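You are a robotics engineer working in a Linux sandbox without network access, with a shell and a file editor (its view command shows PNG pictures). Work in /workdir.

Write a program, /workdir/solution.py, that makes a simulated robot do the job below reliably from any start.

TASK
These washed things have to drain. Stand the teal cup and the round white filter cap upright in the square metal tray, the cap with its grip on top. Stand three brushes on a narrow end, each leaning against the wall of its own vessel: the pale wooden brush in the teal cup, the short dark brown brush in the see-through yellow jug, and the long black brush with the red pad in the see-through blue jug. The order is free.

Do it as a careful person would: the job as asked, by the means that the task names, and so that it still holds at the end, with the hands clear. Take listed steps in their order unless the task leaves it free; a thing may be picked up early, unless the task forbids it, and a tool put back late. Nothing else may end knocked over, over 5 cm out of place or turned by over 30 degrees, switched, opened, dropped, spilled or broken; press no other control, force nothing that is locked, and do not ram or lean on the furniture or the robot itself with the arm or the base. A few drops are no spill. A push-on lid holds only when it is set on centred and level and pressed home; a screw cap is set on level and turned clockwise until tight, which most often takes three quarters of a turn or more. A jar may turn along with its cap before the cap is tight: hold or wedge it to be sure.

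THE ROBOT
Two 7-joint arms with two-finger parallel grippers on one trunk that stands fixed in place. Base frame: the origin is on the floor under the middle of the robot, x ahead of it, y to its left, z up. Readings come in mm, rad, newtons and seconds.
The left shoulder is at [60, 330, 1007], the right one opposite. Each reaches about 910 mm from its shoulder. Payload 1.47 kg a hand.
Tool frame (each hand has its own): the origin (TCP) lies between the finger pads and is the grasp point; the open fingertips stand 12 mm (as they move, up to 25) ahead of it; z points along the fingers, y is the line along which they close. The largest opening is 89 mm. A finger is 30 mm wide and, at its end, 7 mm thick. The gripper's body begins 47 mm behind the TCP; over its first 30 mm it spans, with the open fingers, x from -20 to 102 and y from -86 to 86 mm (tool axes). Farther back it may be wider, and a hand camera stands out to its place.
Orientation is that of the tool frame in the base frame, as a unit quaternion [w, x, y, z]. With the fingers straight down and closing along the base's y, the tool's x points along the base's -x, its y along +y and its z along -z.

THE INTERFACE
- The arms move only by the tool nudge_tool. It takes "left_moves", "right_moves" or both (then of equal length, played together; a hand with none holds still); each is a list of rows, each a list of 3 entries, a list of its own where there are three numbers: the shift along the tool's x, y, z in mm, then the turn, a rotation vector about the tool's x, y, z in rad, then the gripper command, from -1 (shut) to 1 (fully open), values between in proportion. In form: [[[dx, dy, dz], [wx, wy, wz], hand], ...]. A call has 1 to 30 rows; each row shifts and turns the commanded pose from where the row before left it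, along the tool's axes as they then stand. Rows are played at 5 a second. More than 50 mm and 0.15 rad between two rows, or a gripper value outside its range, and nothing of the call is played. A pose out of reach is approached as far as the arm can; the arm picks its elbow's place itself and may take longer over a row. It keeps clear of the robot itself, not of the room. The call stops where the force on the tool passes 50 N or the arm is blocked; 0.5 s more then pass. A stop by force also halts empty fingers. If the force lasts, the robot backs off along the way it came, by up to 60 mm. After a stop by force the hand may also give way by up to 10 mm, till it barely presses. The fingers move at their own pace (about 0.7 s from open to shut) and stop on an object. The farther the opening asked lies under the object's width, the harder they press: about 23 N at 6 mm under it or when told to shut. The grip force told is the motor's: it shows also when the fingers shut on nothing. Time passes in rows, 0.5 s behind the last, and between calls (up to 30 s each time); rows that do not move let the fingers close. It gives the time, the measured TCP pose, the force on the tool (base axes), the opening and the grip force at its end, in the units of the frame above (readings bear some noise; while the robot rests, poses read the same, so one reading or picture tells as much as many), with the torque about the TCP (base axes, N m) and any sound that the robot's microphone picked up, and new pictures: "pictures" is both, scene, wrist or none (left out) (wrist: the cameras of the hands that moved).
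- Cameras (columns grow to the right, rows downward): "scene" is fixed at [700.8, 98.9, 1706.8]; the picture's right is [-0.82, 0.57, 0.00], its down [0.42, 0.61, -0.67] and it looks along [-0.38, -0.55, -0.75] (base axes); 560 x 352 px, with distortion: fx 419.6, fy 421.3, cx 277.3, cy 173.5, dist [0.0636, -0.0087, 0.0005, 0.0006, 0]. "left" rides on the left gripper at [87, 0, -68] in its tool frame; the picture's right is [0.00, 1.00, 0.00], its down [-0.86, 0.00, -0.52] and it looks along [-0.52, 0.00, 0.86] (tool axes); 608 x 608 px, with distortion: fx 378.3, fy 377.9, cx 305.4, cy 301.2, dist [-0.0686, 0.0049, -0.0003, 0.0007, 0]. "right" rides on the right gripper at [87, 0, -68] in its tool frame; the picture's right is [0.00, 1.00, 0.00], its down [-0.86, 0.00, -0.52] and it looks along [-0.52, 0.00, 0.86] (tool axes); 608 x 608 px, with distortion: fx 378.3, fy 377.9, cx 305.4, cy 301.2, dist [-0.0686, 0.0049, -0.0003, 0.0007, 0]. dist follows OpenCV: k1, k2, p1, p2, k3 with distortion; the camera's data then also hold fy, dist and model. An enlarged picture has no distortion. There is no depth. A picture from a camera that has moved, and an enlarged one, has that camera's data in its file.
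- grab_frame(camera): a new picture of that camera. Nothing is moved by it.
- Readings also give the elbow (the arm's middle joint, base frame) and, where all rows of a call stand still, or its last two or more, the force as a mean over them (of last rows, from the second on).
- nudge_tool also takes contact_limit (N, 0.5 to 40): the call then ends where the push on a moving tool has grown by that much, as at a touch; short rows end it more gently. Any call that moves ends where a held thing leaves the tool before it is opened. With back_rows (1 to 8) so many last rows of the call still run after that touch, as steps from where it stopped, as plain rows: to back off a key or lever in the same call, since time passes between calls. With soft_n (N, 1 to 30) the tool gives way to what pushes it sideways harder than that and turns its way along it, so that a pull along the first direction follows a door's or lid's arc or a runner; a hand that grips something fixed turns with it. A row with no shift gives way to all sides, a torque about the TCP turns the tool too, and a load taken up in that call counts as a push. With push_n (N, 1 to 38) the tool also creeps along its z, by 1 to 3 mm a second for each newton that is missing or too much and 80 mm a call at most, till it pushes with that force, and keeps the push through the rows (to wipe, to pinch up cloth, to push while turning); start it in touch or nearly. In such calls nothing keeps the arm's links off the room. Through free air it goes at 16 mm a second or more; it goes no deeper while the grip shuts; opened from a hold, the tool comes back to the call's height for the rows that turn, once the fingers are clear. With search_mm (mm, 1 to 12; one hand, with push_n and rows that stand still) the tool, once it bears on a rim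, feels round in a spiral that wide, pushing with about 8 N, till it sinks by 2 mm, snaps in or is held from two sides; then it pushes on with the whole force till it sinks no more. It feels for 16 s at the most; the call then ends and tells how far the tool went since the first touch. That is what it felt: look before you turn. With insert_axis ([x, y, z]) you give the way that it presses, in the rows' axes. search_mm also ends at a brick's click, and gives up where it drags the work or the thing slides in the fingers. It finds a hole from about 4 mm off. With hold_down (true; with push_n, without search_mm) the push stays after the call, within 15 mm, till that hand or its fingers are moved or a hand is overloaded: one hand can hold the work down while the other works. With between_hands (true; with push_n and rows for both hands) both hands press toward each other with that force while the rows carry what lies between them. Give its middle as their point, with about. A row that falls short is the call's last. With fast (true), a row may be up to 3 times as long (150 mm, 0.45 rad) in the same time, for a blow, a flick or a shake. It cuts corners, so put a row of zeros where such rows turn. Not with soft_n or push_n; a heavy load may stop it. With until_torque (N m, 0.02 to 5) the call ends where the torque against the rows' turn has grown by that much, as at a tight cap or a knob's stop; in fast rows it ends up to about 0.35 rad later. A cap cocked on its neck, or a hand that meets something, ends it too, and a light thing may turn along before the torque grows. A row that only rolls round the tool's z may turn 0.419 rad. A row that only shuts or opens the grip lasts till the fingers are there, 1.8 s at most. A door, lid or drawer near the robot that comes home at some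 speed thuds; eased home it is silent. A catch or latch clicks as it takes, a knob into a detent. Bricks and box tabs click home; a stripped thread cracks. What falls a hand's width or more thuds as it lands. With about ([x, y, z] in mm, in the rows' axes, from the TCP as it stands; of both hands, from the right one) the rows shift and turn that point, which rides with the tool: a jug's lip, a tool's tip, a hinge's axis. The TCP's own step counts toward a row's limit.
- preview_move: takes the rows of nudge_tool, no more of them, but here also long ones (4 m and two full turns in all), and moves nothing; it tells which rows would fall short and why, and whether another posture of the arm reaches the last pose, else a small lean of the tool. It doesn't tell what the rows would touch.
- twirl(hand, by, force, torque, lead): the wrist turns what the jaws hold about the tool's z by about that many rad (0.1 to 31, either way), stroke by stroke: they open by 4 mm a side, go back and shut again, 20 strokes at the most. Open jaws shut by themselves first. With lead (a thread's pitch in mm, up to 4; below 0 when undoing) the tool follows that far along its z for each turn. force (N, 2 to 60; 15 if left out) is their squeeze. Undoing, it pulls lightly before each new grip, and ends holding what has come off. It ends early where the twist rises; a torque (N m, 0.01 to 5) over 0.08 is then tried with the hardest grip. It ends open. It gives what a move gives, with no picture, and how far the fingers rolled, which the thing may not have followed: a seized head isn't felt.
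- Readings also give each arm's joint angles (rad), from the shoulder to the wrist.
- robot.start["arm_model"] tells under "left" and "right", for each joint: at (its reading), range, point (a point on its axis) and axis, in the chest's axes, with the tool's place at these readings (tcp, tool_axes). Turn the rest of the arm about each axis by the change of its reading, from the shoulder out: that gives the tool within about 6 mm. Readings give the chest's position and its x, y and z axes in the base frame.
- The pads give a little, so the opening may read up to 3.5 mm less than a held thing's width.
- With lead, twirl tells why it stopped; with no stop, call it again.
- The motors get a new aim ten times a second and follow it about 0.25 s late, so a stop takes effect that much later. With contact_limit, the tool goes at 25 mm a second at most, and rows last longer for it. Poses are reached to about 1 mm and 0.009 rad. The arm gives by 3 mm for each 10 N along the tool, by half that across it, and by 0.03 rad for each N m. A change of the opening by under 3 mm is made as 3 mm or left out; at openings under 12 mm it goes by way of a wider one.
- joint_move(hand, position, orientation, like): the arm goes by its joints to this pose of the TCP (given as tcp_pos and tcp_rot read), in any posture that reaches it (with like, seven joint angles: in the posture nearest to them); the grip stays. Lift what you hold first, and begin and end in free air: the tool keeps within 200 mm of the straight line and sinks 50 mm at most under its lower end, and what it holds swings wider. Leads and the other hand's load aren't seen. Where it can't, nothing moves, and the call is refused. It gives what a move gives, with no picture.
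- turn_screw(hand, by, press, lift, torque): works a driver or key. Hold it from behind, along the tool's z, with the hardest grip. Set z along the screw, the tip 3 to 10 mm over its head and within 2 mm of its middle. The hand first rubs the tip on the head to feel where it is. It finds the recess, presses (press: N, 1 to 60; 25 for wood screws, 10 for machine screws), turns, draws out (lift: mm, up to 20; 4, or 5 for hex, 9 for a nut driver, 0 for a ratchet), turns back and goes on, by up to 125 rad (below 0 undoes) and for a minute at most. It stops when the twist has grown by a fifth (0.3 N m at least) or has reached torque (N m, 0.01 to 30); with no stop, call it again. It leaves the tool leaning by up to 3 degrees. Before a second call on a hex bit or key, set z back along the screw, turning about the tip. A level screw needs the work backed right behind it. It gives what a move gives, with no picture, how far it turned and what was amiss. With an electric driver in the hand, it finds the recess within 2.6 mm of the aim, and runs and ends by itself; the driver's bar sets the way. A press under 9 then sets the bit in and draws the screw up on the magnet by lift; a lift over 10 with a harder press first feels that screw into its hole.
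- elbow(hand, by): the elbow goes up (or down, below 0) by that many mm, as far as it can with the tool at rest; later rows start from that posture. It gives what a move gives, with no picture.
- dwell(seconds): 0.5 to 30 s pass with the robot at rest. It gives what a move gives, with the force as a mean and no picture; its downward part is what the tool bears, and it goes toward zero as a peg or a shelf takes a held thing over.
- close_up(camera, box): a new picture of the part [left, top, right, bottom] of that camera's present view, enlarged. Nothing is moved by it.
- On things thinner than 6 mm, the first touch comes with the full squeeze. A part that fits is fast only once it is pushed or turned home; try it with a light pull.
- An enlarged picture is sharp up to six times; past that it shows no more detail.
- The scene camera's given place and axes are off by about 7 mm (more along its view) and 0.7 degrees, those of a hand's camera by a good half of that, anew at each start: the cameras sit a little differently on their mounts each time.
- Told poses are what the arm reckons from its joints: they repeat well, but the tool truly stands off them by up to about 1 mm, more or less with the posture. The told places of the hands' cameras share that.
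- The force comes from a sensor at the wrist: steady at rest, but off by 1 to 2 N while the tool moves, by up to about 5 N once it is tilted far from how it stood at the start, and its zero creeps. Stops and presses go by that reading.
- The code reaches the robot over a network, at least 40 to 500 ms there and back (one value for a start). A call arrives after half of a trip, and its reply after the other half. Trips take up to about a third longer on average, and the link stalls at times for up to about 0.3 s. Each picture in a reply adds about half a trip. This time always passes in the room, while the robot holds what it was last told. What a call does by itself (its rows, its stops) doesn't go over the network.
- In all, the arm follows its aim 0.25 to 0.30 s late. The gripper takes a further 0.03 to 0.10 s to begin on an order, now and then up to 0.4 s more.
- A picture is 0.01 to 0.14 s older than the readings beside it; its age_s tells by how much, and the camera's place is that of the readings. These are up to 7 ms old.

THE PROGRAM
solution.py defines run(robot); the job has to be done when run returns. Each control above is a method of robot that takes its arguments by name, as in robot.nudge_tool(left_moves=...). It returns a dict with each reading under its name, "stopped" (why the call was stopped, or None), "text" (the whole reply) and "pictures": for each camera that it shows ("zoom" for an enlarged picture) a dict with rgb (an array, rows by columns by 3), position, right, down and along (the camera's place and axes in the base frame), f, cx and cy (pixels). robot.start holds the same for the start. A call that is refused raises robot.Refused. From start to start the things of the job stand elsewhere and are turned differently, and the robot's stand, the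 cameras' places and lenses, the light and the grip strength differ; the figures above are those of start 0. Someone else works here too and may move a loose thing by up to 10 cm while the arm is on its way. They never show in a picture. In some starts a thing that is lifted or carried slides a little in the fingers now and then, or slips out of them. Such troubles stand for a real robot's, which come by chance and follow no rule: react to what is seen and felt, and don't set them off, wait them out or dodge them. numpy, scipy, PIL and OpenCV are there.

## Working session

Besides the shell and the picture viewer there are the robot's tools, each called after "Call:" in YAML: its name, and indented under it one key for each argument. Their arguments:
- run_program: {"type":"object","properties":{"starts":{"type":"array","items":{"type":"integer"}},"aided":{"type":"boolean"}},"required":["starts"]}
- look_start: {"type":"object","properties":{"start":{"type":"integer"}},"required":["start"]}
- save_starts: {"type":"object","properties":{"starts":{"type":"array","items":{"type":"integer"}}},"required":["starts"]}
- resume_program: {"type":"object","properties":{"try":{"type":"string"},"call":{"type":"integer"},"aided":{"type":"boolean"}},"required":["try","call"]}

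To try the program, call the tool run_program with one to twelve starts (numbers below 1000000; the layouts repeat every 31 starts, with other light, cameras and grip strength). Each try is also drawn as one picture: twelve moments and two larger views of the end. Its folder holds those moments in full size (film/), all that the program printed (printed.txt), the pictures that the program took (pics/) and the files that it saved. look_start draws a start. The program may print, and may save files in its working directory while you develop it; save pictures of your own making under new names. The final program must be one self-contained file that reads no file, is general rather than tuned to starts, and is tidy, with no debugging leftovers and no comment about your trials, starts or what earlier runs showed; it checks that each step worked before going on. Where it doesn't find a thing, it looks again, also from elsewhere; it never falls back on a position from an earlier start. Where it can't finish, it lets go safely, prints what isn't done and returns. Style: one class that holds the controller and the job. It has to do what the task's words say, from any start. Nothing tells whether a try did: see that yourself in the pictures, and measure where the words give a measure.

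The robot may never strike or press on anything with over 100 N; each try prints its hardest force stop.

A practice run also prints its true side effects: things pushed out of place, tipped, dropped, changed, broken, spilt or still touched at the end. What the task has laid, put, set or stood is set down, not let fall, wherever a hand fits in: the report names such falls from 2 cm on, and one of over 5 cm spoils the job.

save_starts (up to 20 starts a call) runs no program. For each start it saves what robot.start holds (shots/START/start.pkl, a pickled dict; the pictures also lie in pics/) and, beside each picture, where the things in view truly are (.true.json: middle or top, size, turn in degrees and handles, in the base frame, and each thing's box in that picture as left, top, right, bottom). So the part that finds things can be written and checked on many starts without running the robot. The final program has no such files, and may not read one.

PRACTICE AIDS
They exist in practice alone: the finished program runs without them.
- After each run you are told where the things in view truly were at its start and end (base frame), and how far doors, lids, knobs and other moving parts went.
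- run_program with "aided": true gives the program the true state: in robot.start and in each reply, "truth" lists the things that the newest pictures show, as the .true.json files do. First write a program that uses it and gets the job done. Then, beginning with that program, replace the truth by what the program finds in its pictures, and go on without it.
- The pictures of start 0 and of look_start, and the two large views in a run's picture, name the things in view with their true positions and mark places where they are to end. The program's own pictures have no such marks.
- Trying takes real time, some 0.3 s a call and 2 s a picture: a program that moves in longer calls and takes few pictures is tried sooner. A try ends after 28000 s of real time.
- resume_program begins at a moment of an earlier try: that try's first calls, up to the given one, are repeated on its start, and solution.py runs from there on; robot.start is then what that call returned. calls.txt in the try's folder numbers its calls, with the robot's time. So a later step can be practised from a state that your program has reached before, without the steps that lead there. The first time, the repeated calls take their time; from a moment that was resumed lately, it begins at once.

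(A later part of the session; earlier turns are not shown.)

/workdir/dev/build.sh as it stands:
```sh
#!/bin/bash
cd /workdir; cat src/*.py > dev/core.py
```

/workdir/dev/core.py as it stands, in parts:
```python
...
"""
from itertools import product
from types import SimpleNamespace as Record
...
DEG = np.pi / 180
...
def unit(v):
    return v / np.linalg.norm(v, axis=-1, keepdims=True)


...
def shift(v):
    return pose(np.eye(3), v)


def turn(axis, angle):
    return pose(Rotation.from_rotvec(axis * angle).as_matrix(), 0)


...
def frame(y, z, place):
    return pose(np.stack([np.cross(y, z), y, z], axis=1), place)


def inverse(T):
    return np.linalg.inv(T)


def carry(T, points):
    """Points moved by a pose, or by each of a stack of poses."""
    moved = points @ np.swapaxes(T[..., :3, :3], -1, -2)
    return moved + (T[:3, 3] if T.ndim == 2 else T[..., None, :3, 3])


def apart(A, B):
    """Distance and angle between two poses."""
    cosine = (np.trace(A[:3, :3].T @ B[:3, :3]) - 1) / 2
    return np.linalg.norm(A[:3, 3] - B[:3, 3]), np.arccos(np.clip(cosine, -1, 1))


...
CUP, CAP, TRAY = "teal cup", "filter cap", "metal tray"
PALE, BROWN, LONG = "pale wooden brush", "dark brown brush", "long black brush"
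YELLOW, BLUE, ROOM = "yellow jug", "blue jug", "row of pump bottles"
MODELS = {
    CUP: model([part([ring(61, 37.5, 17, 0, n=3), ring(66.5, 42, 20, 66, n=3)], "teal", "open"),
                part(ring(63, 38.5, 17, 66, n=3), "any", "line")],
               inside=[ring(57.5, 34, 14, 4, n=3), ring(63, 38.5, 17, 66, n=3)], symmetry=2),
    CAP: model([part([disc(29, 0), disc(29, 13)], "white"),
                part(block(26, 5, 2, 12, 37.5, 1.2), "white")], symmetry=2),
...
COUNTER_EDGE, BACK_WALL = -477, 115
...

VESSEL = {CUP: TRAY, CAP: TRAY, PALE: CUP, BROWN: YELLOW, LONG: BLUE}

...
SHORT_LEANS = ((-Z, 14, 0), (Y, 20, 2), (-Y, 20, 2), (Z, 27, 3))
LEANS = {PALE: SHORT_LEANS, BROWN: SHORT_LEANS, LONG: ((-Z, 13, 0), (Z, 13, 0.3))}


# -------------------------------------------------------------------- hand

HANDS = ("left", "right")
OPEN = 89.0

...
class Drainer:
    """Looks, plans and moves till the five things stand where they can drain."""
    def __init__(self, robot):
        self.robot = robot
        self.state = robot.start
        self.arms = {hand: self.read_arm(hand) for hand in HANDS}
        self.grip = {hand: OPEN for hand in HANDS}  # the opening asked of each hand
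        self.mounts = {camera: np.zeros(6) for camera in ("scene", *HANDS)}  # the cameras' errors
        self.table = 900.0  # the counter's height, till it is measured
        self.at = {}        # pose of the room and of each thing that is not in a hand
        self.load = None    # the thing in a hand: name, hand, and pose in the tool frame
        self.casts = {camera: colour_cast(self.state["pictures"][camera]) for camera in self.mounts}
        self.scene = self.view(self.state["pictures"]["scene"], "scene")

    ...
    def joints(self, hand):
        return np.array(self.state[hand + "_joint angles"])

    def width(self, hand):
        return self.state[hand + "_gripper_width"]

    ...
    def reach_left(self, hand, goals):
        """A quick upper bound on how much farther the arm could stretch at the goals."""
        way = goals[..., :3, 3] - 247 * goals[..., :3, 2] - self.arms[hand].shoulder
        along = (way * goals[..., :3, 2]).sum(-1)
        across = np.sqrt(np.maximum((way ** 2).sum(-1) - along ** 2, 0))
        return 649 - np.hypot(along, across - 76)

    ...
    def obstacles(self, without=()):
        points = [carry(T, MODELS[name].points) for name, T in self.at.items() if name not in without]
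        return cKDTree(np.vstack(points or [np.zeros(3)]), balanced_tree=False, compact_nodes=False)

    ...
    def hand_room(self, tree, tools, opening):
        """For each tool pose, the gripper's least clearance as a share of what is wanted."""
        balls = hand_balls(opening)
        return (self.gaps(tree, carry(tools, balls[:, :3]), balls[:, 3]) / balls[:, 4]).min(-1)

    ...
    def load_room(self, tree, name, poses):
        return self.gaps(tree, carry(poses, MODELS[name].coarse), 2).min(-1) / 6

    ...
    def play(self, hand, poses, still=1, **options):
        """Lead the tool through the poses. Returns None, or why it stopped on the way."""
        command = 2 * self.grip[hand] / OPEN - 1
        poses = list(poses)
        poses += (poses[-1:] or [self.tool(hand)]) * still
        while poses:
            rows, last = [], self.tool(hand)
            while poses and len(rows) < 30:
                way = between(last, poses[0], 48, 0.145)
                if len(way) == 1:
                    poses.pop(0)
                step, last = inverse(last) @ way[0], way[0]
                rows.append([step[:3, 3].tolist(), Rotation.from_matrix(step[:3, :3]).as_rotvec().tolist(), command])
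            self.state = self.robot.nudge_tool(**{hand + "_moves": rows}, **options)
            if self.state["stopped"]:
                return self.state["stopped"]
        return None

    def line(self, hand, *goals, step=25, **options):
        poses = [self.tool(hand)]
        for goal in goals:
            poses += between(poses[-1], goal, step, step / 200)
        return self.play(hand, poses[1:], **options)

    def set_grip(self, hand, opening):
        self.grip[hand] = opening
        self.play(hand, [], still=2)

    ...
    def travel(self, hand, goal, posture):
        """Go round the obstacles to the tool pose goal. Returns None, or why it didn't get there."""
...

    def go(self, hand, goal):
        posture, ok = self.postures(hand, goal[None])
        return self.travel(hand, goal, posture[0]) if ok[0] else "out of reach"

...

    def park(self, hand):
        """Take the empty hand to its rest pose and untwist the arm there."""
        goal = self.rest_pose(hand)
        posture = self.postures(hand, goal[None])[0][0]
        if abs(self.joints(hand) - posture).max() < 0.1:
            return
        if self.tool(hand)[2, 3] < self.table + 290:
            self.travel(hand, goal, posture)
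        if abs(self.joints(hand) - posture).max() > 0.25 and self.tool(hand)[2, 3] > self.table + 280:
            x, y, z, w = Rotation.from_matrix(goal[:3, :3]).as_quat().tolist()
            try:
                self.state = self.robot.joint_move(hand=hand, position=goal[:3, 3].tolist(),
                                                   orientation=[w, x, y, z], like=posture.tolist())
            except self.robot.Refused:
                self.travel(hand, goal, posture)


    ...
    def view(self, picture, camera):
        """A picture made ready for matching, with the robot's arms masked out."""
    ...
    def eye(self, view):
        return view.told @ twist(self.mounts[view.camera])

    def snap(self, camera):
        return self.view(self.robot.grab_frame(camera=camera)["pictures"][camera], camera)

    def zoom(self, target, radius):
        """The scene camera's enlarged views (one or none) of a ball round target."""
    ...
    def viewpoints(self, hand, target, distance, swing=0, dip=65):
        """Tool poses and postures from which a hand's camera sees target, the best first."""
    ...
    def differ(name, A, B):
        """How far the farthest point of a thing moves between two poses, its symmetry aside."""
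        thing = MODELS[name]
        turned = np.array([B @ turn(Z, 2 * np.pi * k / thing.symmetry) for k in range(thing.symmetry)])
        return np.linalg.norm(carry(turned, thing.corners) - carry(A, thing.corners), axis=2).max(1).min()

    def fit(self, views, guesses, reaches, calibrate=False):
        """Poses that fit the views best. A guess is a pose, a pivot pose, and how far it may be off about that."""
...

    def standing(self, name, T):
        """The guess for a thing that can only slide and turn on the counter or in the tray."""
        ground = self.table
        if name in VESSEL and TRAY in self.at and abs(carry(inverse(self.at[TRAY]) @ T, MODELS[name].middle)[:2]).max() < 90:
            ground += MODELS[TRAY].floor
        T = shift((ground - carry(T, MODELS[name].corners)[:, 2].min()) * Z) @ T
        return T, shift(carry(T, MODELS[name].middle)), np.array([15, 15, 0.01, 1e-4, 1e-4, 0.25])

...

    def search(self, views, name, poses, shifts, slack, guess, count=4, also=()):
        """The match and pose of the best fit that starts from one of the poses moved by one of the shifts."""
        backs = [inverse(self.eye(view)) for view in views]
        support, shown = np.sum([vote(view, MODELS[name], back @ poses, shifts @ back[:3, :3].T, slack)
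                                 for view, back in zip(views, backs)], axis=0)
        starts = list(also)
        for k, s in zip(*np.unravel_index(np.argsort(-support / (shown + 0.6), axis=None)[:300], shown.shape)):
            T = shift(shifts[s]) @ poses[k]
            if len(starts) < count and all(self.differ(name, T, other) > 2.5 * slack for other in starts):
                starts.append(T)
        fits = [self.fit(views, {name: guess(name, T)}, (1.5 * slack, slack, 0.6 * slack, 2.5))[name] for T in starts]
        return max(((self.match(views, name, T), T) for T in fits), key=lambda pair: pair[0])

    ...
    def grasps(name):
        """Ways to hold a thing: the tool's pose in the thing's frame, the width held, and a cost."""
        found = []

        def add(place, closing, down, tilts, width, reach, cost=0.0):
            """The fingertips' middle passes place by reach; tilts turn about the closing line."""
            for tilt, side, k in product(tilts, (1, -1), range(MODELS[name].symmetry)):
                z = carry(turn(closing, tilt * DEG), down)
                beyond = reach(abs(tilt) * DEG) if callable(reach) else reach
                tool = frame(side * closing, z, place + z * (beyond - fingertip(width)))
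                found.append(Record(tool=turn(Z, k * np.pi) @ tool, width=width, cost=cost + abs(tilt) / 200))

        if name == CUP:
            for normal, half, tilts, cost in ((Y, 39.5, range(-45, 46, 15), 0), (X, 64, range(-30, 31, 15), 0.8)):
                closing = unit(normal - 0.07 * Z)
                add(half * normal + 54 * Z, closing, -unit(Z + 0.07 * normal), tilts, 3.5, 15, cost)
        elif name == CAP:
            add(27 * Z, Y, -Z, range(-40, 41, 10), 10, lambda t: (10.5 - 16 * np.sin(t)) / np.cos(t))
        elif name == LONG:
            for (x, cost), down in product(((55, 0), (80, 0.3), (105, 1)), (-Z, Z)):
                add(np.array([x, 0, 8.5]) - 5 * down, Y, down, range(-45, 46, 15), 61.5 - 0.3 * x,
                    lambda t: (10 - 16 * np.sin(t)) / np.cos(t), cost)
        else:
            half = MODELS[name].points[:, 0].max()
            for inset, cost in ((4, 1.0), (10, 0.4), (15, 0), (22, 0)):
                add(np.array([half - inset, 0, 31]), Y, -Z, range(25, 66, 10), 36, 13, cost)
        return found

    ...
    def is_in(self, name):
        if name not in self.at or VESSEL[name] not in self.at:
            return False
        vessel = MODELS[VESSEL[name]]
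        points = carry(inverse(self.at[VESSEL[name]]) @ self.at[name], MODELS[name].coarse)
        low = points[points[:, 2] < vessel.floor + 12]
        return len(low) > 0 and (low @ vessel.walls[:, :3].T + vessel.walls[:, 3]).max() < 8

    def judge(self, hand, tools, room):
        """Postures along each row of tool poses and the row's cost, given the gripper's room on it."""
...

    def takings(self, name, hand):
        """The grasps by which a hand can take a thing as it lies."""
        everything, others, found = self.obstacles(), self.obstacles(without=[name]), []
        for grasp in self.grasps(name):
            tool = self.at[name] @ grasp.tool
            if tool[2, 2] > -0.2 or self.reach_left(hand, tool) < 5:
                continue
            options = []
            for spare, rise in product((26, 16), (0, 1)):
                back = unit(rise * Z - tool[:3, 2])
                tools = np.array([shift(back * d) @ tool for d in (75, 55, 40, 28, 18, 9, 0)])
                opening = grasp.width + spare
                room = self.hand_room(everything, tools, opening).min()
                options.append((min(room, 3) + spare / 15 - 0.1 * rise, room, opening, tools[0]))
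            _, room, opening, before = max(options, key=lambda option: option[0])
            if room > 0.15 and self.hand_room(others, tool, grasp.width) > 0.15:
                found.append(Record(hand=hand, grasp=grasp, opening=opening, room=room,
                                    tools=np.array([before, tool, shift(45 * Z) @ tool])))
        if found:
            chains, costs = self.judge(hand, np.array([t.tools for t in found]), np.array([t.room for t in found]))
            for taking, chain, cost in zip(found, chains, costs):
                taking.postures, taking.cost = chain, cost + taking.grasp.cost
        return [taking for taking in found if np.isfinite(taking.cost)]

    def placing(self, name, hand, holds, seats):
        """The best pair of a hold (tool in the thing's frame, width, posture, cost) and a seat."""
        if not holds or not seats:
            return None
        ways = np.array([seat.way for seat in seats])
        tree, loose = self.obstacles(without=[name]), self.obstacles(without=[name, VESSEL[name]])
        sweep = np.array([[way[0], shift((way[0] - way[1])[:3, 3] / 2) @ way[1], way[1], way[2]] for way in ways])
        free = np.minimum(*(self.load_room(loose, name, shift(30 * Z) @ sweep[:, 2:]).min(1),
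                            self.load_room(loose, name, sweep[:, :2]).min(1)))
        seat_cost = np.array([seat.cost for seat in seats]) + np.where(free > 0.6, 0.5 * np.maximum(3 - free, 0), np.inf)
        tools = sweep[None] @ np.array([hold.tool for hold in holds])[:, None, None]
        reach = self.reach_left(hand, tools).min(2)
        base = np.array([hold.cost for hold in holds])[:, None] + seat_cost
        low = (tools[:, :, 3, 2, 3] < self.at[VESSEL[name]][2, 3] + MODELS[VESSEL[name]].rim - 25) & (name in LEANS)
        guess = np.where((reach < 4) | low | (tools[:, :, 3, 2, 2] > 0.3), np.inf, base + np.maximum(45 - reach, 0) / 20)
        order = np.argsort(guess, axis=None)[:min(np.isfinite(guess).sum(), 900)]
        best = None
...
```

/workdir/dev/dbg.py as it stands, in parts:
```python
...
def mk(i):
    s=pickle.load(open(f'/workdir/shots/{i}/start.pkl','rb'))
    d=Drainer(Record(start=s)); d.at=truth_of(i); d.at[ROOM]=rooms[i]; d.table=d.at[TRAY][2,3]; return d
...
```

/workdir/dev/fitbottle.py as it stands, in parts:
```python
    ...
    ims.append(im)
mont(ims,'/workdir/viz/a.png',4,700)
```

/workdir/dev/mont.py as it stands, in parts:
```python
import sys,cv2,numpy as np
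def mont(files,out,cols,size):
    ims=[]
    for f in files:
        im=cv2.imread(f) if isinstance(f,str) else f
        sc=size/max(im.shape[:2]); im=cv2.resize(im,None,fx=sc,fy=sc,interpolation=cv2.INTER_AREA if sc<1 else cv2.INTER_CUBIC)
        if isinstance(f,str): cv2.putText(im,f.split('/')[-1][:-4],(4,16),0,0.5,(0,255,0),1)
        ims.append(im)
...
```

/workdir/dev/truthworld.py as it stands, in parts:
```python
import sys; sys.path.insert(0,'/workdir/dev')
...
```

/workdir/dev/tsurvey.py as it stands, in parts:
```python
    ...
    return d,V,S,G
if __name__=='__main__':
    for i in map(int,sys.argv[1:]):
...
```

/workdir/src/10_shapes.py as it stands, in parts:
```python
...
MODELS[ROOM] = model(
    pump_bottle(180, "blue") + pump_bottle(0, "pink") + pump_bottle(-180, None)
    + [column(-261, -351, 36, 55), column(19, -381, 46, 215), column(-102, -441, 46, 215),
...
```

```bash
cd /workdir && sed -i 's/pump_bottle(-180, None)/pump_bottle(-180, "any")/' src/10_shapes.py && df -h /workdir | tail -1; sleep 100; cat /tmp/offplan.txt | sed -E 's/\[[^]]*\|[^]]*\]//g'
```

```text
/dev/vda        252G  1.9G   80G   3% /
0 7s teal r c7.1  filt r c2.1  pale r c1.2  dark r c2.8  long r c0.9 
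1 7s teal r c9.8  filt r c2.4  pale r c1.5  dark r c2.3  long r c0.8 
2 6s teal r c10.1  filt r c2.5  pale r c1.2  dark l c2.3  long r c1.2 
3 6s teal r c10.3  filt r c2.9  pale r c1.3  dark l c2.0  long l c1.6 
4 6s teal r c10.8  filt r c5.0  pale r c1.0  dark l c1.8  long l c1.2 
5 5s teal r c11.9  filt r c4.0  pale r c2.4  dark l c5.5  long l c2.1 
6 7s teal r c9.8  filt r c2.1  pale r c1.4  dark l c2.0  long r c1.4 
7 7s teal r c10.4  filt r c2.4  pale r c1.6  dark l c2.0  long l c1.3 
8 6s teal r c10.1  filt r c2.7  pale r c1.2  dark l c1.8  long l c1.2 
9 7s teal r c10.1  filt r c2.7  pale r c1.1  dark l c2.0  long l c1.2 
10 8s teal r c7.6  filt r c2.5  pale r c2.1  dark r c2.8  long r c1.4 
11 7s teal r c10.3  filt r c2.4  pale r c1.2  dark l c2.2  long r c0.8 
12 6s teal r c11.7  filt r c2.9  pale r c1.8  dark l c5.7  long l c2.0 
13 9s teal r c9.7  filt r c2.4  pale r c0.9  dark l c2.0  long r c1.0 
14 7s teal r c10.9  filt r c5.8  pale r c0.8  dark l c1.9  long l c1.0 
15 6s teal l c9.8  filt l c1.8  pale l c1.0  dark l c2.7  long l c1.4 
16 6s teal r c10.7  filt r c2.6  pale r c1.6  dark l c2.2  long l c1.3 
17 6s teal r c10.0  filt r c2.8  pale r c1.3  dark l c2.0  long r c1.3 
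18 7s teal l c9.0  filt l c1.7  pale l c1.3  dark NONE [0, 0] long l c1.8 
19 7s teal r c9.5  filt r c2.0  pale r c1.6  dark l c2.0  long r c1.2 
20 7s teal r c9.8  filt r c2.5  pale r c1.2  dark l c2.5  long r c0.9 
21 7s teal r c9.7  filt r c2.2  pale r c1.2  dark l c1.8  long l c1.0 
22 7s teal r c9.6  filt r c2.0  pale r c1.5  dark l c2.0  long r c1.2 
23 7s teal r c9.5  filt r c1.9  pale r c1.2  dark l c2.0  long r c0.9 
24 6s teal r c7.9  filt r c2.0  pale NONE [8, 0] dark r c1.9  long r c0.8 
25 6s teal r c10.3  filt r c2.4  pale r c1.4  dark NONE [2, 0] long r c1.0 
26 7s teal r c10.3  filt r c2.4  pale r c1.7  dark l c2.2  long r c0.9 
```

```bash
cd /workdir/dev && sleep 20; tail -4 /tmp/offplan.txt | sed -E 's/\[[^]]*\|[^]]*\]//g'; bash build.sh; cat > topview.py <<'E'
from dbg import *
def topview(d,size=420):
    im=np.full((size,size,3),255,'u1'); c=d.at[CUP][:2,3]*.5+d.at[TRAY][:2,3]*.2+d.at[YELLOW][:2,3]*.3; sc=size/1000
    px=lambda p:np.c_[size/2-(p[:,1]-c[1])*sc,size/2-(p[:,0]-c[0])*sc].round().astype('i4')
    col={CUP:(160,160,0),CAP:(200,200,200),TRAY:(90,90,90),PALE:(120,190,230),BROWN:(20,50,110),LONG:(0,0,200),YELLOW:(0,200,220),BLUE:(220,100,0),ROOM:(200,150,200)}
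    for n,T in d.at.items():
        for p in MODELS[n].parts: cv2.polylines(im,[cv2.convexHull(px(carry(T,p.corners)))],True,col[n],2)
    cv2.polylines(im,[px(carry(d.at[ROOM],np.array([[-478,-900,0],[-478,900,0.]])))],False,(0,0,0),1)
    for h in HANDS: cv2.circle(im,px(d.arms[h].shoulder[None])[0],6,(0,0,0),-1)
    return im
if __name__=='__main__':
    ims=[]
    for i in map(int,sys.argv[1:]):
        im=topview(mk(i)); cv2.putText(im,str(i),(5,20),0,.7,(0,0,0),2); ims.append(im)
    mont(ims,'/workdir/viz/a.png',3,420)
E
python topview.py 18 24 25 5 12 14
```

```text
27 7s teal r c11.0  filt r c2.5  pale r c2.3  dark l c2.1  long l c1.2 
28 6s teal r c10.8  filt r c5.3  pale r c1.0  dark l c2.1  long r c0.9 
29 6s teal r c9.7  filt r c2.0  pale r c1.5  dark l c2.2  long r c1.0 
30 7s teal r c9.4  filt r c1.9  pale r c1.3  dark l c2.0  long r c0.9 
```

View /workdir/viz/a.png

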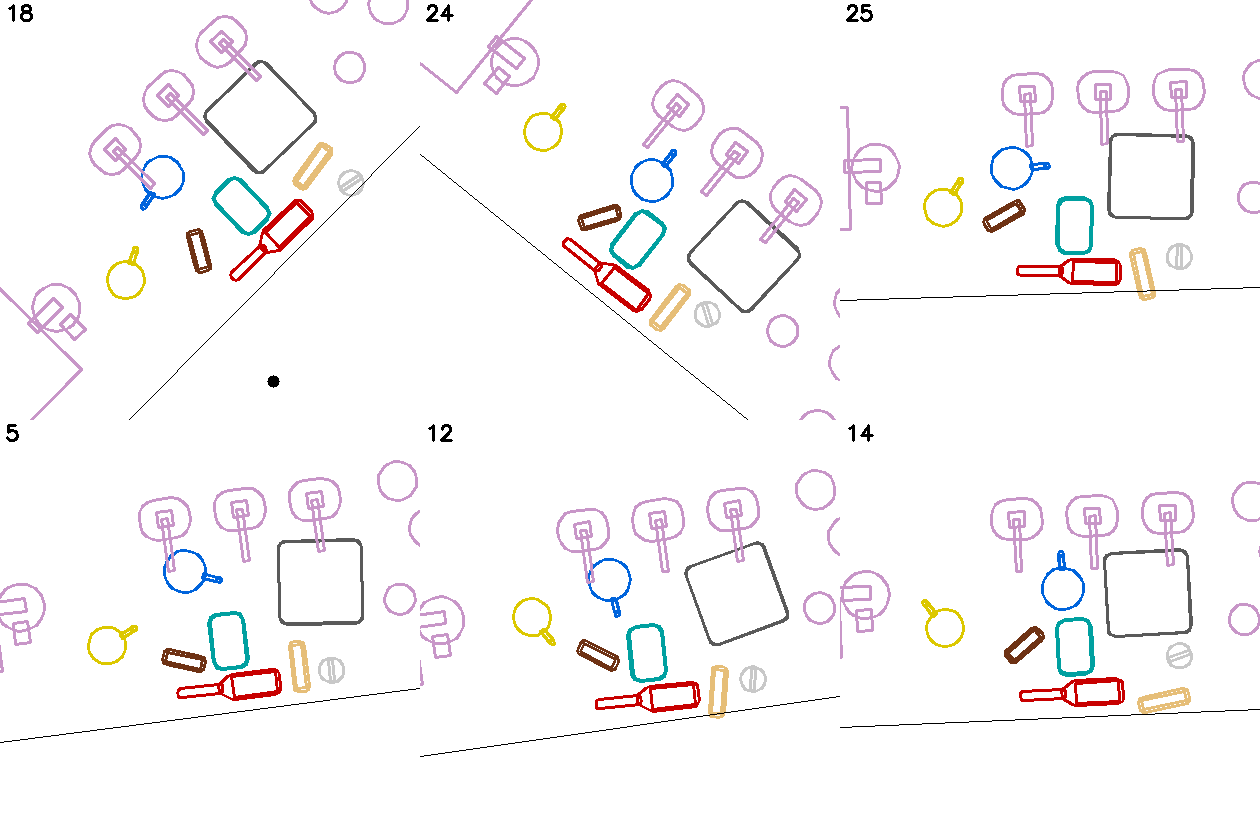

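```bash
cd /workdir && python - <<'E'
import re
def sub(path,a,b,count=1):
    s=open(path).read(); assert a in s,(path,a); open(path,'w').write(s.replace(a,b,count))
# shapes
sub('src/10_shapes.py','''VESSEL = {CUP''','''WORK_MIDDLE, WORK_HALF = np.array([-270, 100, 0]), (230, 460)  # the free part of the counter

VESSEL = {CUP''')
sub('src/10_shapes.py','''LONG: ((-Z, 13, 0), (Z, 13, 0.3))}
''','''LONG: ((-Z, 13, 0), (Z, 13, 0.3))}

# The faces that a fallen thing may lie on, as turns about its length in degrees.
FACES = {CUP: (0, 86, 180), CAP: (0, 134), PALE: (0, 90, 180), BROWN: (0, 90, 180), LONG: (0, 180)}

SEEN = 0.3  # the least match at which a thing counts as seen
''')
# arm
p='src/30_arm.py'
sub(p,'''        self.at = {}        # pose of the room and of each thing that is not in a hand
        self.load = None    # the thing in a hand: name, hand, and pose in the tool frame
''','''        self.at = {}        # the pose of each thing that has been found
        self.load = None    # the thing in a hand: name, hand, width, and pose in the tool frame
''')
sub(p,'''        points = [carry(T, MODELS[name].points) for name, T in self.at.items() if name not in without]
''','''        without = [*without, self.load and self.load.name]
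        points = [carry(T, MODELS[name].points) for name, T in self.at.items() if name not in without]
''')
sub(p,'''            if self.state["stopped"]:
                return''','''            if self.load:
                self.at[self.load.name] = self.tool(self.load.hand) @ self.load.pose
            if self.state["stopped"]:
                return''')
s=open(p).read(); s=s[:s.index('    def go(self')]+'''    def park(self, hand):
        """Take the empty hand to its rest in front of its shoulder, clear of the work, and untwist the arm."""
        goal = frame(-Y, -Z, self.arms[hand].shoulder * [1, 1, 0] + [270, 0, self.table + 330])
        posture = self.postures(hand, goal[None])[0][0]
        distance, angle = apart(self.tool(hand), goal)
        if (distance > 20 or angle > 0.1) and self.travel(hand, goal, posture):
            rise = np.clip(goal[2, 3] - self.tool(hand)[2, 3], 0, 120)
            self.line(hand, shift(rise * Z) @ self.tool(hand), contact_limit=8)
            self.travel(hand, goal, posture)
        if abs(self.joints(hand) - posture).max() > 0.25 and apart(self.tool(hand), goal)[0] < 120:
            x, y, z, w = Rotation.from_matrix(goal[:3, :3]).as_quat().tolist()
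            with suppress(self.robot.Refused):
                self.state = self.robot.joint_move(hand=hand, position=goal[:3, 3].tolist(),
                                                   orientation=[w, x, y, z], like=posture.tolist())

'''
open(p,'w').write(s)
sub('src/10_shapes.py','from itertools import product','from collections import Counter\nfrom contextlib import suppress\nfrom itertools import product')
# see
p='src/40_see.py'
sub(p,'count=4, also=()):','count=4):')
sub(p,'starts = list(also)','starts = []')
open(p,'a').write('\n')
# plan
p='src/50_plan.py'
sub(p,'''            for inset, cost in ((4, 1.0), (10, 0.4), (15, 0), (22, 0)):
                add(np.array([half - inset, 0, 31]), Y, -Z, range(25, 66, 10), 36, 13, cost)
''','''            for closing, down, width, z, extra in ((Y, -Z, 36, 31, 0), (Y, Z, 36, 24, 1), (Z, Y, 42, 21, 1), (Z, -Y, 42, 21, 1)):
                sign = np.cross(closing, down)[0] * -1
                for inset, cost in ((4, 1.0), (10, 0.4), (15, 0), (22, 0)):
                    add(np.array([half - inset, 0, z]), closing, down, sign * np.arange(25, 66, 10), width, 13, cost + extra)
                for x in (0, 22):
                    add(np.array([x, 0, z]), closing, down, (-15, 0, 15), width, 10, 3 + extra)
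''')
s=open(p).read()
a=s.index('    def takings(self'); 
s=s[:a]+'''    def takings(self, name, hand):
        """The grasps by which a hand can take a thing as it lies, each with its way in and up."""
        everything, others, found = self.obstacles(), self.obstacles(without=[name]), []
        lift = MODELS[VESSEL[name]].rim + 15 if self.is_in(name) else 45
        for grasp in self.grasps(name):
            tool = self.at[name] @ grasp.tool
            if tool[2, 2] > -0.2 or self.reach_left(hand, tool) < 5:
                continue
            options = []
            for spare, rise in product((26, 16), (0, 1)):
                back = unit(rise * Z - tool[:3, 2])
                tools = np.array([shift(back * d) @ tool for d in (75, 55, 40, 28, 18, 9, 0)])
                opening = grasp.width + spare
                room = self.hand_room(everything, tools, opening).min()
                options.append((min(room, 3) + spare / 15 - 0.1 * rise, room, opening, tools[0]))
            _, room, opening, before = max(options, key=lambda option: option[0])
            if room > 0.15 and self.hand_room(others, tool, grasp.width) > 0.15:
                found.append(Record(**vars(grasp), hand=hand, opening=opening, room=room,
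                                    tools=np.array([before, tool, shift(lift * Z) @ tool])))
        if found:
            chains, costs = self.judge(hand, np.array([t.tools for t in found]), np.array([t.room for t in found]))
            for taking, chain, cost in zip(found, chains, costs):
                taking.postures, taking.cost = chain, taking.cost + cost
        return [taking for taking in found if np.isfinite(taking.cost)]

    def placing(self, name, holds, seats, vessel):
        """The best pair of one hand's hold and a seat, with the tool's way in and out, or None."""
        if not holds or not seats:
            return None
        hand, ways = holds[0].hand, np.array([seat.way for seat in seats])
        tree, others = self.obstacles(without=[name]), self.obstacles(without=[name, vessel])
        sweep = np.array([[way[0], shift((way[0] - way[1])[:3, 3] / 2) @ way[1], way[1], way[2]] for way in ways])
        free = np.minimum(self.load_room(others, name, shift(30 * Z) @ sweep[:, 2:]).min(1),
                          self.load_room(others, name, sweep[:, :2]).min(1))
        seat_cost = np.array([seat.cost for seat in seats]) + np.where(free > 0.6, 0.5 * np.maximum(3 - free, 0), np.inf)
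        tools = sweep[None] @ np.array([hold.tool for hold in holds])[:, None, None]
        reach = self.reach_left(hand, tools).min(2)
        base = np.array([hold.cost for hold in holds])[:, None] + seat_cost
        lowest = self.at[vessel][2, 3] + MODELS[vessel].rim - 25 if vessel else self.table
        hopeless = (reach < 4) | (tools[:, :, 3, 2, 3] < lowest) | (tools[:, :, 3, 2, 2] > 0.3)
        guess = np.where(hopeless, np.inf, base + np.maximum(45 - reach, 0) / 20)
        order = np.argsort(guess, axis=None)[:min(np.isfinite(guess).sum(), 1500)]
        best = None
        for first in range(0, len(order), 150):
            pairs = np.transpose(np.unravel_index(order[first:first + 150], guess.shape))
            if best and best.cost < guess[tuple(pairs[0])] + 1:
                break
            rows, rooms, kept = [], [], []
            for h, s in pairs:
                hold, way = holds[h], tools[h, s]
                room = self.hand_room(tree, way[1:], hold.width).min()
                if room < 0.15:
                    continue
                backs = [unit(rise * Z - way[3, :3, 2]) for rise in (0, 1)]
                leaving = np.array([[shift(back * d) @ way[3] for d in (0, 10, 22, 36, 60)] for back in backs])
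                away = self.hand_room(tree, leaving, hold.width + 9).min(1)
                rooms.append(min(room, away.max() + 0.3))
                rows.append([way[0], way[2], way[3], leaving[away.argmax(), -1]])
                kept.append((h, s))
            if not kept:
                continue
            chains, costs = self.judge(hand, np.array(rows), np.array(rooms))
            for (h, s), row, chain, cost in zip(kept, rows, chains, costs):
                cost += base[h, s] + 0.08 * abs(chain[0] - holds[h].postures[-1]).sum()
                if np.isfinite(cost) and (best is None or cost < best.cost):
                    best = Record(hold=holds[h], seat=seats[s], vessel=vessel, tools=np.array(row),
                                  postures=chain, cost=cost)
        return best

    @staticmethod
    def cheapest(plans):
        return min(filter(None, plans), key=lambda plan: plan.cost, default=None)

    def plan(self, name):
        """The best way to take a thing such that it can then be put in its vessel, or None."""
        seats = self.seats(name)
        return self.cheapest(self.placing(name, self.takings(name, hand), seats, VESSEL[name]) for hand in HANDS)

    def counter_seats(self, name):
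        """Free places on the counter; those cost least where a thing lies handy to be taken again."""
        thing, tree, found = MODELS[name], self.obstacles(without=[name]), []
        here = carry(self.at[name], thing.middle)
        for x, y in product(np.arange(COUNTER_EDGE + thing.radius + 15, -150, 30), range(-250, 451, 30)):
            place = carry(self.at[ROOM], np.array([x, y, 0]))
            room = tree.query(place + 20 * Z)[0] - thing.radius
            way = min(((place - arm.shoulder)[:2] for arm in self.arms.values()), key=np.linalg.norm)
            cost = max(60 - room, 0) / 25 + abs(np.linalg.norm(way) - 540) / 120 + np.linalg.norm(place - here) / 300
            for spin, face in product(range(0, 360, 30), FACES[name][:1 if name in (CUP, CAP) else None]):
                if room > 5:
                    rest = self.laid(name, turn(Z, np.arctan2(way[1], way[0]) + spin * DEG) @ turn(X, face * DEG), place)
                    found.append(Record(way=np.array([shift(up * Z) @ rest for up in (50, 9, 0)]),
                                        cost=cost + 1.5 * abs(np.sin(spin * DEG)) + 0.5 * (face != 0)))
        return found

    def detour(self, name):
        """A way to lay a thing down elsewhere on the counter such that a plan exists from there, or None."""
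        takings, seats, here = [self.takings(name, hand) for hand in HANDS], self.counter_seats(name), self.at[name]
        for _ in range(10):
            move = self.cheapest(self.placing(name, holds, seats, None) for holds in takings)
            if move is None:
                break
            self.at[name] = move.seat.way[2]
            onward, self.at[name] = self.plan(name), here
            if onward:
                return move
            offsets = [apart(seat.way[2], move.seat.way[2]) for seat in seats]
            seats = [seat for seat, (distance, angle) in zip(seats, offsets) if distance > 70 or 0.3 < angle < 2.8]
        return None

'''
open(p,'w').write(s)
sub('src/40_see.py','''    def standing(self, name, T):
        """The guess for a thing that can only slide and turn on the counter or in the tray."""
        ground = self.table
        if name in VESSEL and TRAY in self.at and abs(carry(inverse(self.at[TRAY]) @ T, MODELS[name].middle)[:2]).max() < 90:
            ground += MODELS[TRAY].floor
        T = shift((ground - carry(T, MODELS[name].corners)[:, 2].min()) * Z) @ T
        return T, shift''','''    def laid(self, name, T, place):
        """The pose of a thing that is turned like T and rests at place, on the counter or in the tray."""
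        ground = self.table
        if name in VESSEL and TRAY in self.at and abs(carry(inverse(self.at[TRAY]), place)[:2]).max() < 90:
            ground += MODELS[TRAY].floor
        way = place - carry(T, MODELS[name].middle)
        return shift([way[0], way[1], ground - carry(T, MODELS[name].corners)[:, 2].min()]) @ T

    def standing(self, name, T):
        """The guess for a thing that can only slide and turn on the counter or in the tray."""
        T = self.laid(name, T, carry(T, MODELS[name].middle))
        return T, shift''')
E
cat > src/55_find.py <<'E'
    # ------------------------------------------------------------- finding

    def middle(self, name):
        return carry(self.at[name], MODELS[name].middle)

    def spots(self):
        return carry(self.at[ROOM], WORK_MIDDLE + np.array([[-40, y, 30] for y in (-250, 0, 250)]))

    def overview(self):
        return [view for spot in self.spots() for view in self.zoom(spot, 190)]

    def look_from(self, hand, target, distance, swing, dip):
        """Take a hand's camera to where it sees target. Returns its views, one or none."""
        if np.linalg.norm((target - self.arms[hand].shoulder)[:2]) < 900:
            self.grip[hand] = OPEN
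            for tool, posture in self.viewpoints(hand, target, distance, swing, dip)[:3]:
                if self.travel(hand, tool, posture) is None:
                    return [self.snap(hand)]
        return []

    def survey(self):
        """Find the things, the counter's height and the cameras' errors; look again while something is missing."""
        first = [self.view(self.state["pictures"][hand], hand) for hand in HANDS]
        self.park_both()
        _, self.at[ROOM] = self.sweep([self.scene, self.snap("scene")], ROOM, shift(self.table * Z),
                                      shift(750 * X), (450, 950), 22, swing=1.4)
        far, near = self.overview(), []
        for angles in (((25, 55), (0, 85), (-25, 65)), ((-25, 75), (25, 55), (25, 85)), ((0, 65), (-50, 65), (0, 45))):
            for hand in HANDS:
                for spot, (swing, dip) in zip(self.spots(), angles):
                    near += self.look_from(hand, spot, 420, swing, dip)
                self.park(hand)
            level, area, views = shift(self.table * Z), self.at[ROOM] @ shift(WORK_MIDDLE), near + far
            missing = [name for name in MODELS if name not in self.at]
            self.at.update({name: self.sweep(near or far, name, level, area, WORK_HALF, 10, count=3)[1]
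                            for name in missing if name != CAP})
            for used, reaches in ((near, (12, 8, 5, 3)), (views, (25, 18, 12, 8, 5, 3, 2, 2))):
                guesses = {name: self.standing(name, T) for name, T in self.at.items()}
                self.at = self.fit(used + first, guesses, reaches, calibrate=True)
            self.at[ROOM] = self.sweep(views, ROOM, self.at[ROOM], shift(self.middle(ROOM)), (90, 90), 12, swing=0.3)[1]
            for name in missing:
                if name == CAP or self.match(views, name, self.at[name]) < SEEN:
                    self.at.pop(name, None)
                    match, T = self.sweep(views, name, shift(self.table * Z), area, WORK_HALF, 5, count=6)
                    if match >= SEEN:
                        self.at[name] = T
            if len(self.at) == len(MODELS):
                return

    def best_of(self, views, name, guess, rival):
        """The match and pose of a thing fitted where it was, unless the rival pair fits clearly better."""
        stay = self.fit(views, {name: guess(name, self.at[name])}, (8, 5, 3, 2))[name]
        match = self.match(views, name, stay)
        return rival if rival[0] > max(match + 0.07, SEEN) else (match, stay)

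    def relocated(self, views, name):
        """The match and pose of a thing that may have been pushed aside."""
        rival = self.sweep(views, name, self.at[name], shift(self.middle(name)), (115, 115), 6, swing=0.7)
        return self.best_of(views, name, self.resting, rival)

    def locate(self, views, name):
        """Update a thing's pose from the views. Returns whether it was seen."""
        match, T = self.relocated(views, name)
        if match >= SEEN:
            self.at[name] = T
        return match >= SEEN

    def locate_load(self, views):
        """Update how the held thing sits in the fingers, in which it may slide and swing."""
        load, tool = self.load, self.tool(self.load.hand)

        def held(_, T):
            return T, tool, np.array([5, 1, 5, 0.04, 0.15, 0.03])

        poses = np.array([tool @ turn(Y, angle) @ load.pose for angle in np.linspace(-0.8, 0.8, 21)])
        shifts = np.array(list(product(range(-24, 25, 6), [0], range(-18, 31, 6)))) @ tool[:3, :3].T
        match, T = self.best_of(views, load.name, held, self.search(views, load.name, poses, shifts, 4, held))
        if match >= SEEN:
            self.at[load.name], load.pose = T, inverse(tool) @ T
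        return match >= SEEN

    def fallen(self, views, name, area, extent):
        """The match and pose of a thing that may lie on any face in the area, or stand in its vessel."""
        found = [self.sweep(views, name, self.laid(name, turn(X, face * DEG), area[:3, 3]), area, extent, 6)
                 for face in FACES.get(name, [0])]
        if name in LEANS and VESSEL[name] in self.at:
            vessel = self.at[VESSEL[name]]
            poses = np.array([vessel @ turn(Z, spin * DEG) @ turn(Y, (lean - 90) * DEG) @ turn(X, roll * DEG)
                              for spin, lean, roll in product(range(0, 360, 20), (10, 22, 36, 52), range(0, 360, 90))])
            poses = np.array([shift(4 * Z) @ self.laid(name, T, vessel[:3, 3]) for T in poses])
            shifts = np.array(list(product(range(-27, 28, 9), range(-27, 28, 9), [0])))
            found.append(self.search(views, name, poses, shifts, 6, self.loose, count=8))
        return max(found, key=lambda pair: pair[0])

    def inspect(self, *names):
        """Look at things that stand together from near by, and search for those that aren't where they were."""
        target = self.middle(names[0])
        hand = min(HANDS, key=lambda hand: np.linalg.norm(target - self.arms[hand].shoulder))
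        self.park_both()
        views = self.zoom(target, 190)
        for attempt, (distance, swing, dip) in enumerate(((300, 0, 65), (360, 50, 75), (420, -50, 55))):
            views += self.look_from(hand, target, distance, swing, dip)
            names = [name for name in names if not self.locate(views, name)]
            for name in list(names) if attempt else []:
                match, T = self.fallen(views, name, shift(target), (200, 200))
                if match >= SEEN:
                    self.at[name] = T
                    names.remove(name)
            if not names:
                break
        self.park(hand)
        for name in names:
            del self.at[name]

    def review(self):
        """From afar, check that nothing has been moved, and look closely at what has."""
        self.park_both()
        views = self.overview()
        for name in [name for name in self.at if name != ROOM]:
            match, T = self.relocated(views, name)
            if match >= SEEN and self.differ(name, T, self.at[name]) > 15:
                self.at[name] = T
                self.inspect(name)

E
cat > src/60_job.py <<'E'
    # ------------------------------------------------------------ handling

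    def park_both(self):
        for hand in HANDS:
            self.park(hand)

    def still_held(self):
        """Whether the load is still in the fingers. If not, it is looked for below them."""
        load = self.load
        if self.width(load.hand) > 0.45 * load.width:
            return True
        self.load = None
        self.at[load.name] = self.laid(load.name, np.eye(4), self.middle(load.name))
        self.line(load.hand, shift(50 * Z) @ self.tool(load.hand), contact_limit=8)
        self.inspect(load.name)
        return False

    def take(self, name, taking):
        """Grip a thing and lift it, looking before and after the way down. Returns whether it is held."""
        hand, planned = taking.hand, self.at[name]
        self.grip[hand] = taking.opening
        if self.travel(hand, taking.tools[0], taking.postures[0]):
            return False
        if not self.locate([self.snap(hand), *self.zoom(self.middle(name), 170)], name):
            self.inspect(name)
            return False
        if self.differ(name, planned, self.at[name]) > 10:
            return False
        planned, (before, tool, _) = self.at[name], self.at[name] @ inverse(planned) @ taking.tools
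        self.line(hand, before, still=0)
        touched = self.line(hand, tool, step=10, still=2, contact_limit=5)
        self.locate([self.snap(hand)], name)
        if not touched and self.differ(name, planned, self.at[name]) < 7:
            self.line(hand, self.at[name] @ taking.tool, step=5)
            self.set_grip(hand, 0)
            if abs(self.width(hand) - taking.width) < min(0.65 * taking.width, 7):
                self.load = Record(name=name, hand=hand, width=self.width(hand),
                                   pose=inverse(self.tool(hand)) @ self.at[name])
                self.line(hand, shift((taking.tools[2] - taking.tools[1])[:3, 3]) @ self.tool(hand), step=15)
                return self.still_held()
            self.set_grip(hand, taking.opening)
        self.line(hand, before, step=12)
        return False

    def replan(self, seats, vessel):
        """The best placing for the load as it is held now; seats right below it are preferred."""
        load = self.load
        hold = Record(hand=load.hand, tool=inverse(load.pose), width=load.width, postures=[self.joints(load.hand)], cost=0)
        for seat in seats:
            distance, angle = apart(seat.way[0], self.at[load.name])
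            seat.cost += min(distance / 25 + 5 * angle, 1.5)
        return self.placing(load.name, [hold], seats, vessel)

    def look_at_seat(self, move, views):
        """Locate the load and its vessel, and adapt the move's way. Returns how far its end has shifted."""
        load, end = self.load, move.tools[2]
        self.locate_load(views)
        if move.vessel:
            was = self.at[move.vessel]
            self.locate(views, move.vessel)
            move.seat.way = self.at[move.vessel] @ inverse(was) @ move.seat.way
        tools = move.seat.way @ inverse(load.pose)
        move.tools = np.array([*tools, shift((move.tools[3] - end)[:3, 3]) @ tools[2]])
        distance, angle = apart(end, tools[2])
        return distance + 60 * angle

    def put(self, move):
        """Carry the load to its seat and set it down there, looking before and on the way down."""
        hand, name, vessel = self.load.hand, self.load.name, move.vessel
        for _ in range(6):
            stop = self.travel(hand, move.tools[0], move.postures[0])
            if not self.still_held():
                return
            if self.look_at_seat(move, [self.snap(hand), *self.zoom(self.middle(name), 170)]) < 6 and not stop:
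                self.line(hand, move.tools[0], still=0)
                stop = self.line(hand, move.tools[1], step=10, still=2, contact_limit=5)
                if not self.still_held():
                    return
                if self.look_at_seat(move, [self.snap(hand), *self.zoom(self.middle(name), 170)]) < 8 and not stop:
                    self.line(hand, shift(4 * Z) @ move.tools[2], step=4)
                    self.release(move.tools[2], (move.tools[3] - move.tools[2])[:3, 3])
                    views = [self.snap(hand), *self.zoom(self.middle(name), 170)]
                    if not all(self.locate(views, thing) for thing in (vessel, name) if thing):
                        self.inspect(*filter(None, (vessel, name)))
                    return
                self.line(hand, shift((move.tools[0] - self.tool(hand))[2, 3] * Z) @ self.tool(hand), step=12)
            move = vessel and self.replan(self.seats(name), vessel) or self.replan(self.counter_seats(name), None)
            if move is None:
                break
            vessel = move.vessel
        self.let_go()

    def release(self, rest, away):
        """Lower the load till it touches, at about the tool pose rest, then open and draw back."""
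        load, hand = self.load, self.load.hand
        self.line(hand, shift(-9 * Z) @ rest, step=1, contact_limit=3)
        leaving = np.array([shift(share * away) @ self.tool(hand) for share in (0, 0.15, 0.35, 0.6, 1)])
        tree = self.obstacles()
        spare = next((spare for spare in (22, 14) if self.hand_room(tree, leaving, load.width + spare).min() > 0.8), 9)
        self.load = None
        for more in (0, 4, 8):
            self.set_grip(hand, min(max(load.width, self.width(hand)) + (more or spare), OPEN))
            if self.width(hand) > load.width + 6:
                break
        self.line(hand, leaving[-1], step=10)

    def let_go(self):
        """Set the load down on whatever is below it."""
        hand, name = self.load.hand, self.load.name
        drop = carry(self.at[name], MODELS[name].corners)[:, 2].min() - self.table
        self.line(hand, shift(min(4 - drop, 0) * Z) @ self.tool(hand), step=5, contact_limit=3)
        self.release(self.tool(hand), -60 * self.tool(hand)[:3, 2])
        self.inspect(name)

    # ------------------------------------------------------------- the job

    def is_done(self, name):
        """Whether a thing stands on its vessel's floor: upright, or on its end against the wall."""
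        if not self.is_in(name):
            return False
        vessel, T = MODELS[VESSEL[name]], inverse(self.at[VESSEL[name]]) @ self.at[name]
        points = carry(T, MODELS[name].points)
        if abs(points[:, 2].min() - vessel.floor) > 7:
            return False
        if name not in LEANS:
            return T[2, 2] > np.cos(8 * DEG)
        upper = points[(points[:, 2] > vessel.rim / 2) & (points[:, 2] < vessel.rim)]
        if not np.cos(42 * DEG) < abs(T[2, 0]) < np.cos(4 * DEG):
            return False
        return (upper @ vessel.walls[:, :3].T + vessel.walls[:, 3]).max() > -4

    def next_move(self, names):
        """The first of the things that can go straight to its vessel, else one that can after a detour."""
        for planner, name in product((self.plan, self.detour), names):
            move = planner(name)
            if move:
                return name, move
        return None, None

    def check_all(self):
        for group in ((TRAY, CUP, CAP, PALE), (YELLOW, BROWN), (BLUE, LONG)):
            if group[0] in self.at:
                self.inspect(*(name for name in group if name in self.at))

    def work(self):
        self.survey()
        tries, checked = Counter(), False
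        while True:
            todo = [name for name, vessel in VESSEL.items() if name in self.at and vessel in self.at
                    and tries[name] < 7 and not self.is_done(name) and (vessel != CUP or self.is_done(CUP))]
            name, move = self.next_move(todo)
            if move:
                tries[name] += 1
                if self.take(name, move.hold):
                    self.put(move)
                self.review()
            elif checked:
                return
            else:
                self.check_all()
            checked = not move

    def finish(self):
        """Leave the hands empty and clear, and say what isn't done."""
        if self.load:
            self.let_go()
        self.park_both()
        for name, vessel in VESSEL.items():
            if not self.is_done(name):
                print(f"Not done: the {name} does not stand in the {vessel}.")


def run(robot):
    drainer = Drainer(robot)
    try:
        drainer.work()
    except robot.Refused as refusal:
        print("The robot refused a call:", refusal)
    drainer.finish()
E
bash dev/build.sh; python -c "import sys; sys.path.insert(0,'dev'); import core"; python - <<'E'
import sys; sys.path.insert(0,'/workdir/dev')
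from core import *
for g in Drainer.grasps(BROWN)[::4]:
    if g.cost%1<0.2: print(np.round(g.tool[:3,3]),np.round(g.tool[:3,2],2),g.width,round(g.cost,2))
E
```

```text
[51.  0. 41.] [-0.42  0.   -0.91] 36 1.12
[52.  0. 40.] [-0.57  0.   -0.82] 36 1.18
[40.  0. 41.] [-0.42  0.   -0.91] 36 0.12
[41.  0. 40.] [-0.57  0.   -0.82] 36 0.18
[33.  0. 41.] [-0.42  0.   -0.91] 36 0.12
[34.  0. 40.] [-0.57  0.   -0.82] 36 0.18
[-4.  0. 45.] [ 0.26  0.   -0.97] 36 3.08
[ 0.  0. 45.] [ 0.  0. -1.] 36 3.0
[ 4.  0. 45.] [-0.26  0.   -0.97] 36 3.08
[18.  0. 45.] [ 0.26  0.   -0.97] 36 3.08
[22.  0. 45.] [ 0.  0. -1.] 36 3.0
[26.  0. 45.] [-0.26  0.   -0.97] 36 3.08
[51.  0. 14.] [-0.42  0.    0.91] 36 2.12
[52.  0. 15.] [-0.57  0.    0.82] 36 2.17
[40.  0. 14.] [-0.42  0.    0.91] 36 1.12
[41.  0. 15.] [-0.57  0.    0.82] 36 1.18
[33.  0. 14.] [-0.42  0.    0.91] 36 1.12
[34.  0. 15.] [-0.57  0.    0.82] 36 1.18
[ 4.  0. 10.] [-0.26  0.    0.97] 36 4.08
[ 0.  0. 10.] [0. 0. 1.] 36 4.0
[-4.  0. 10.] [0.26 0.   0.97] 36 4.08
[26.  0. 10.] [-0.26  0.    0.97] 36 4.08
[22.  0. 10.] [0. 0. 1.] 36 4.0
[18.  0. 10.] [0.26 0.   0.97] 36 4.08
[ 51. -10.  21.] [-0.42  0.91  0.  ] 42 2.12
[52. -9. 21.] [-0.57  0.82  0.  ] 42 2.17
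[ 40. -10.  21.] [-0.42  0.91  0.  ] 42 1.12
[41. -9. 21.] [-0.57  0.82  0.  ] 42 1.18
[ 33. -10.  21.] [-0.42  0.91  0.  ] 42 1.12
[34. -9. 21.] [-0.57  0.82  0.  ] 42 1.18
[ -4. -13.  21.] [0.26 0.97 0.  ] 42 4.08
[  0. -14.  21.] [0. 1. 0.] 42 4.0
[  4. -13.  21.] [-0.26  0.97  0.  ] 42 4.08
[ 18. -13.  21.] [0.26 0.97 0.  ] 42 4.08
[ 22. -14.  21.] [0. 1. 0.] 42 4.0
[ 26. -13.  21.] [-0.26  0.97  0.  ] 42 4.08
[51. 10. 21.] [-0.42 -0.91  0.  ] 42 2.12
[52.  9. 21.] [-0.57 -0.82  0.  ] 42 2.17
[40. 10. 21.] [-0.42 -0.91  0.  ] 42 1.12
[41.  9. 21.] [-0.57 -0.82  0.  ] 42 1.18
[33. 10. 21.] [-0.42 -0.91  0.  ] 42 1.12
[34.  9. 21.] [-0.57 -0.82  0.  ] 42 1.18
[ 4. 13. 21.] [-0.26 -0.97  0.  ] 42 4.08
[ 0. 14. 21.] [ 0. -1.  0.] 42 4.0
[-4. 13. 21.] [ 0.26 -0.97  0.  ] 42 4.08
[26. 13. 21.] [-0.26 -0.97  0.  ] 42 4.08
[22. 14. 21.] [ 0. -1.  0.] 42 4.0
[18. 13. 21.] [ 0.26 -0.97  0.  ] 42 4.08
```

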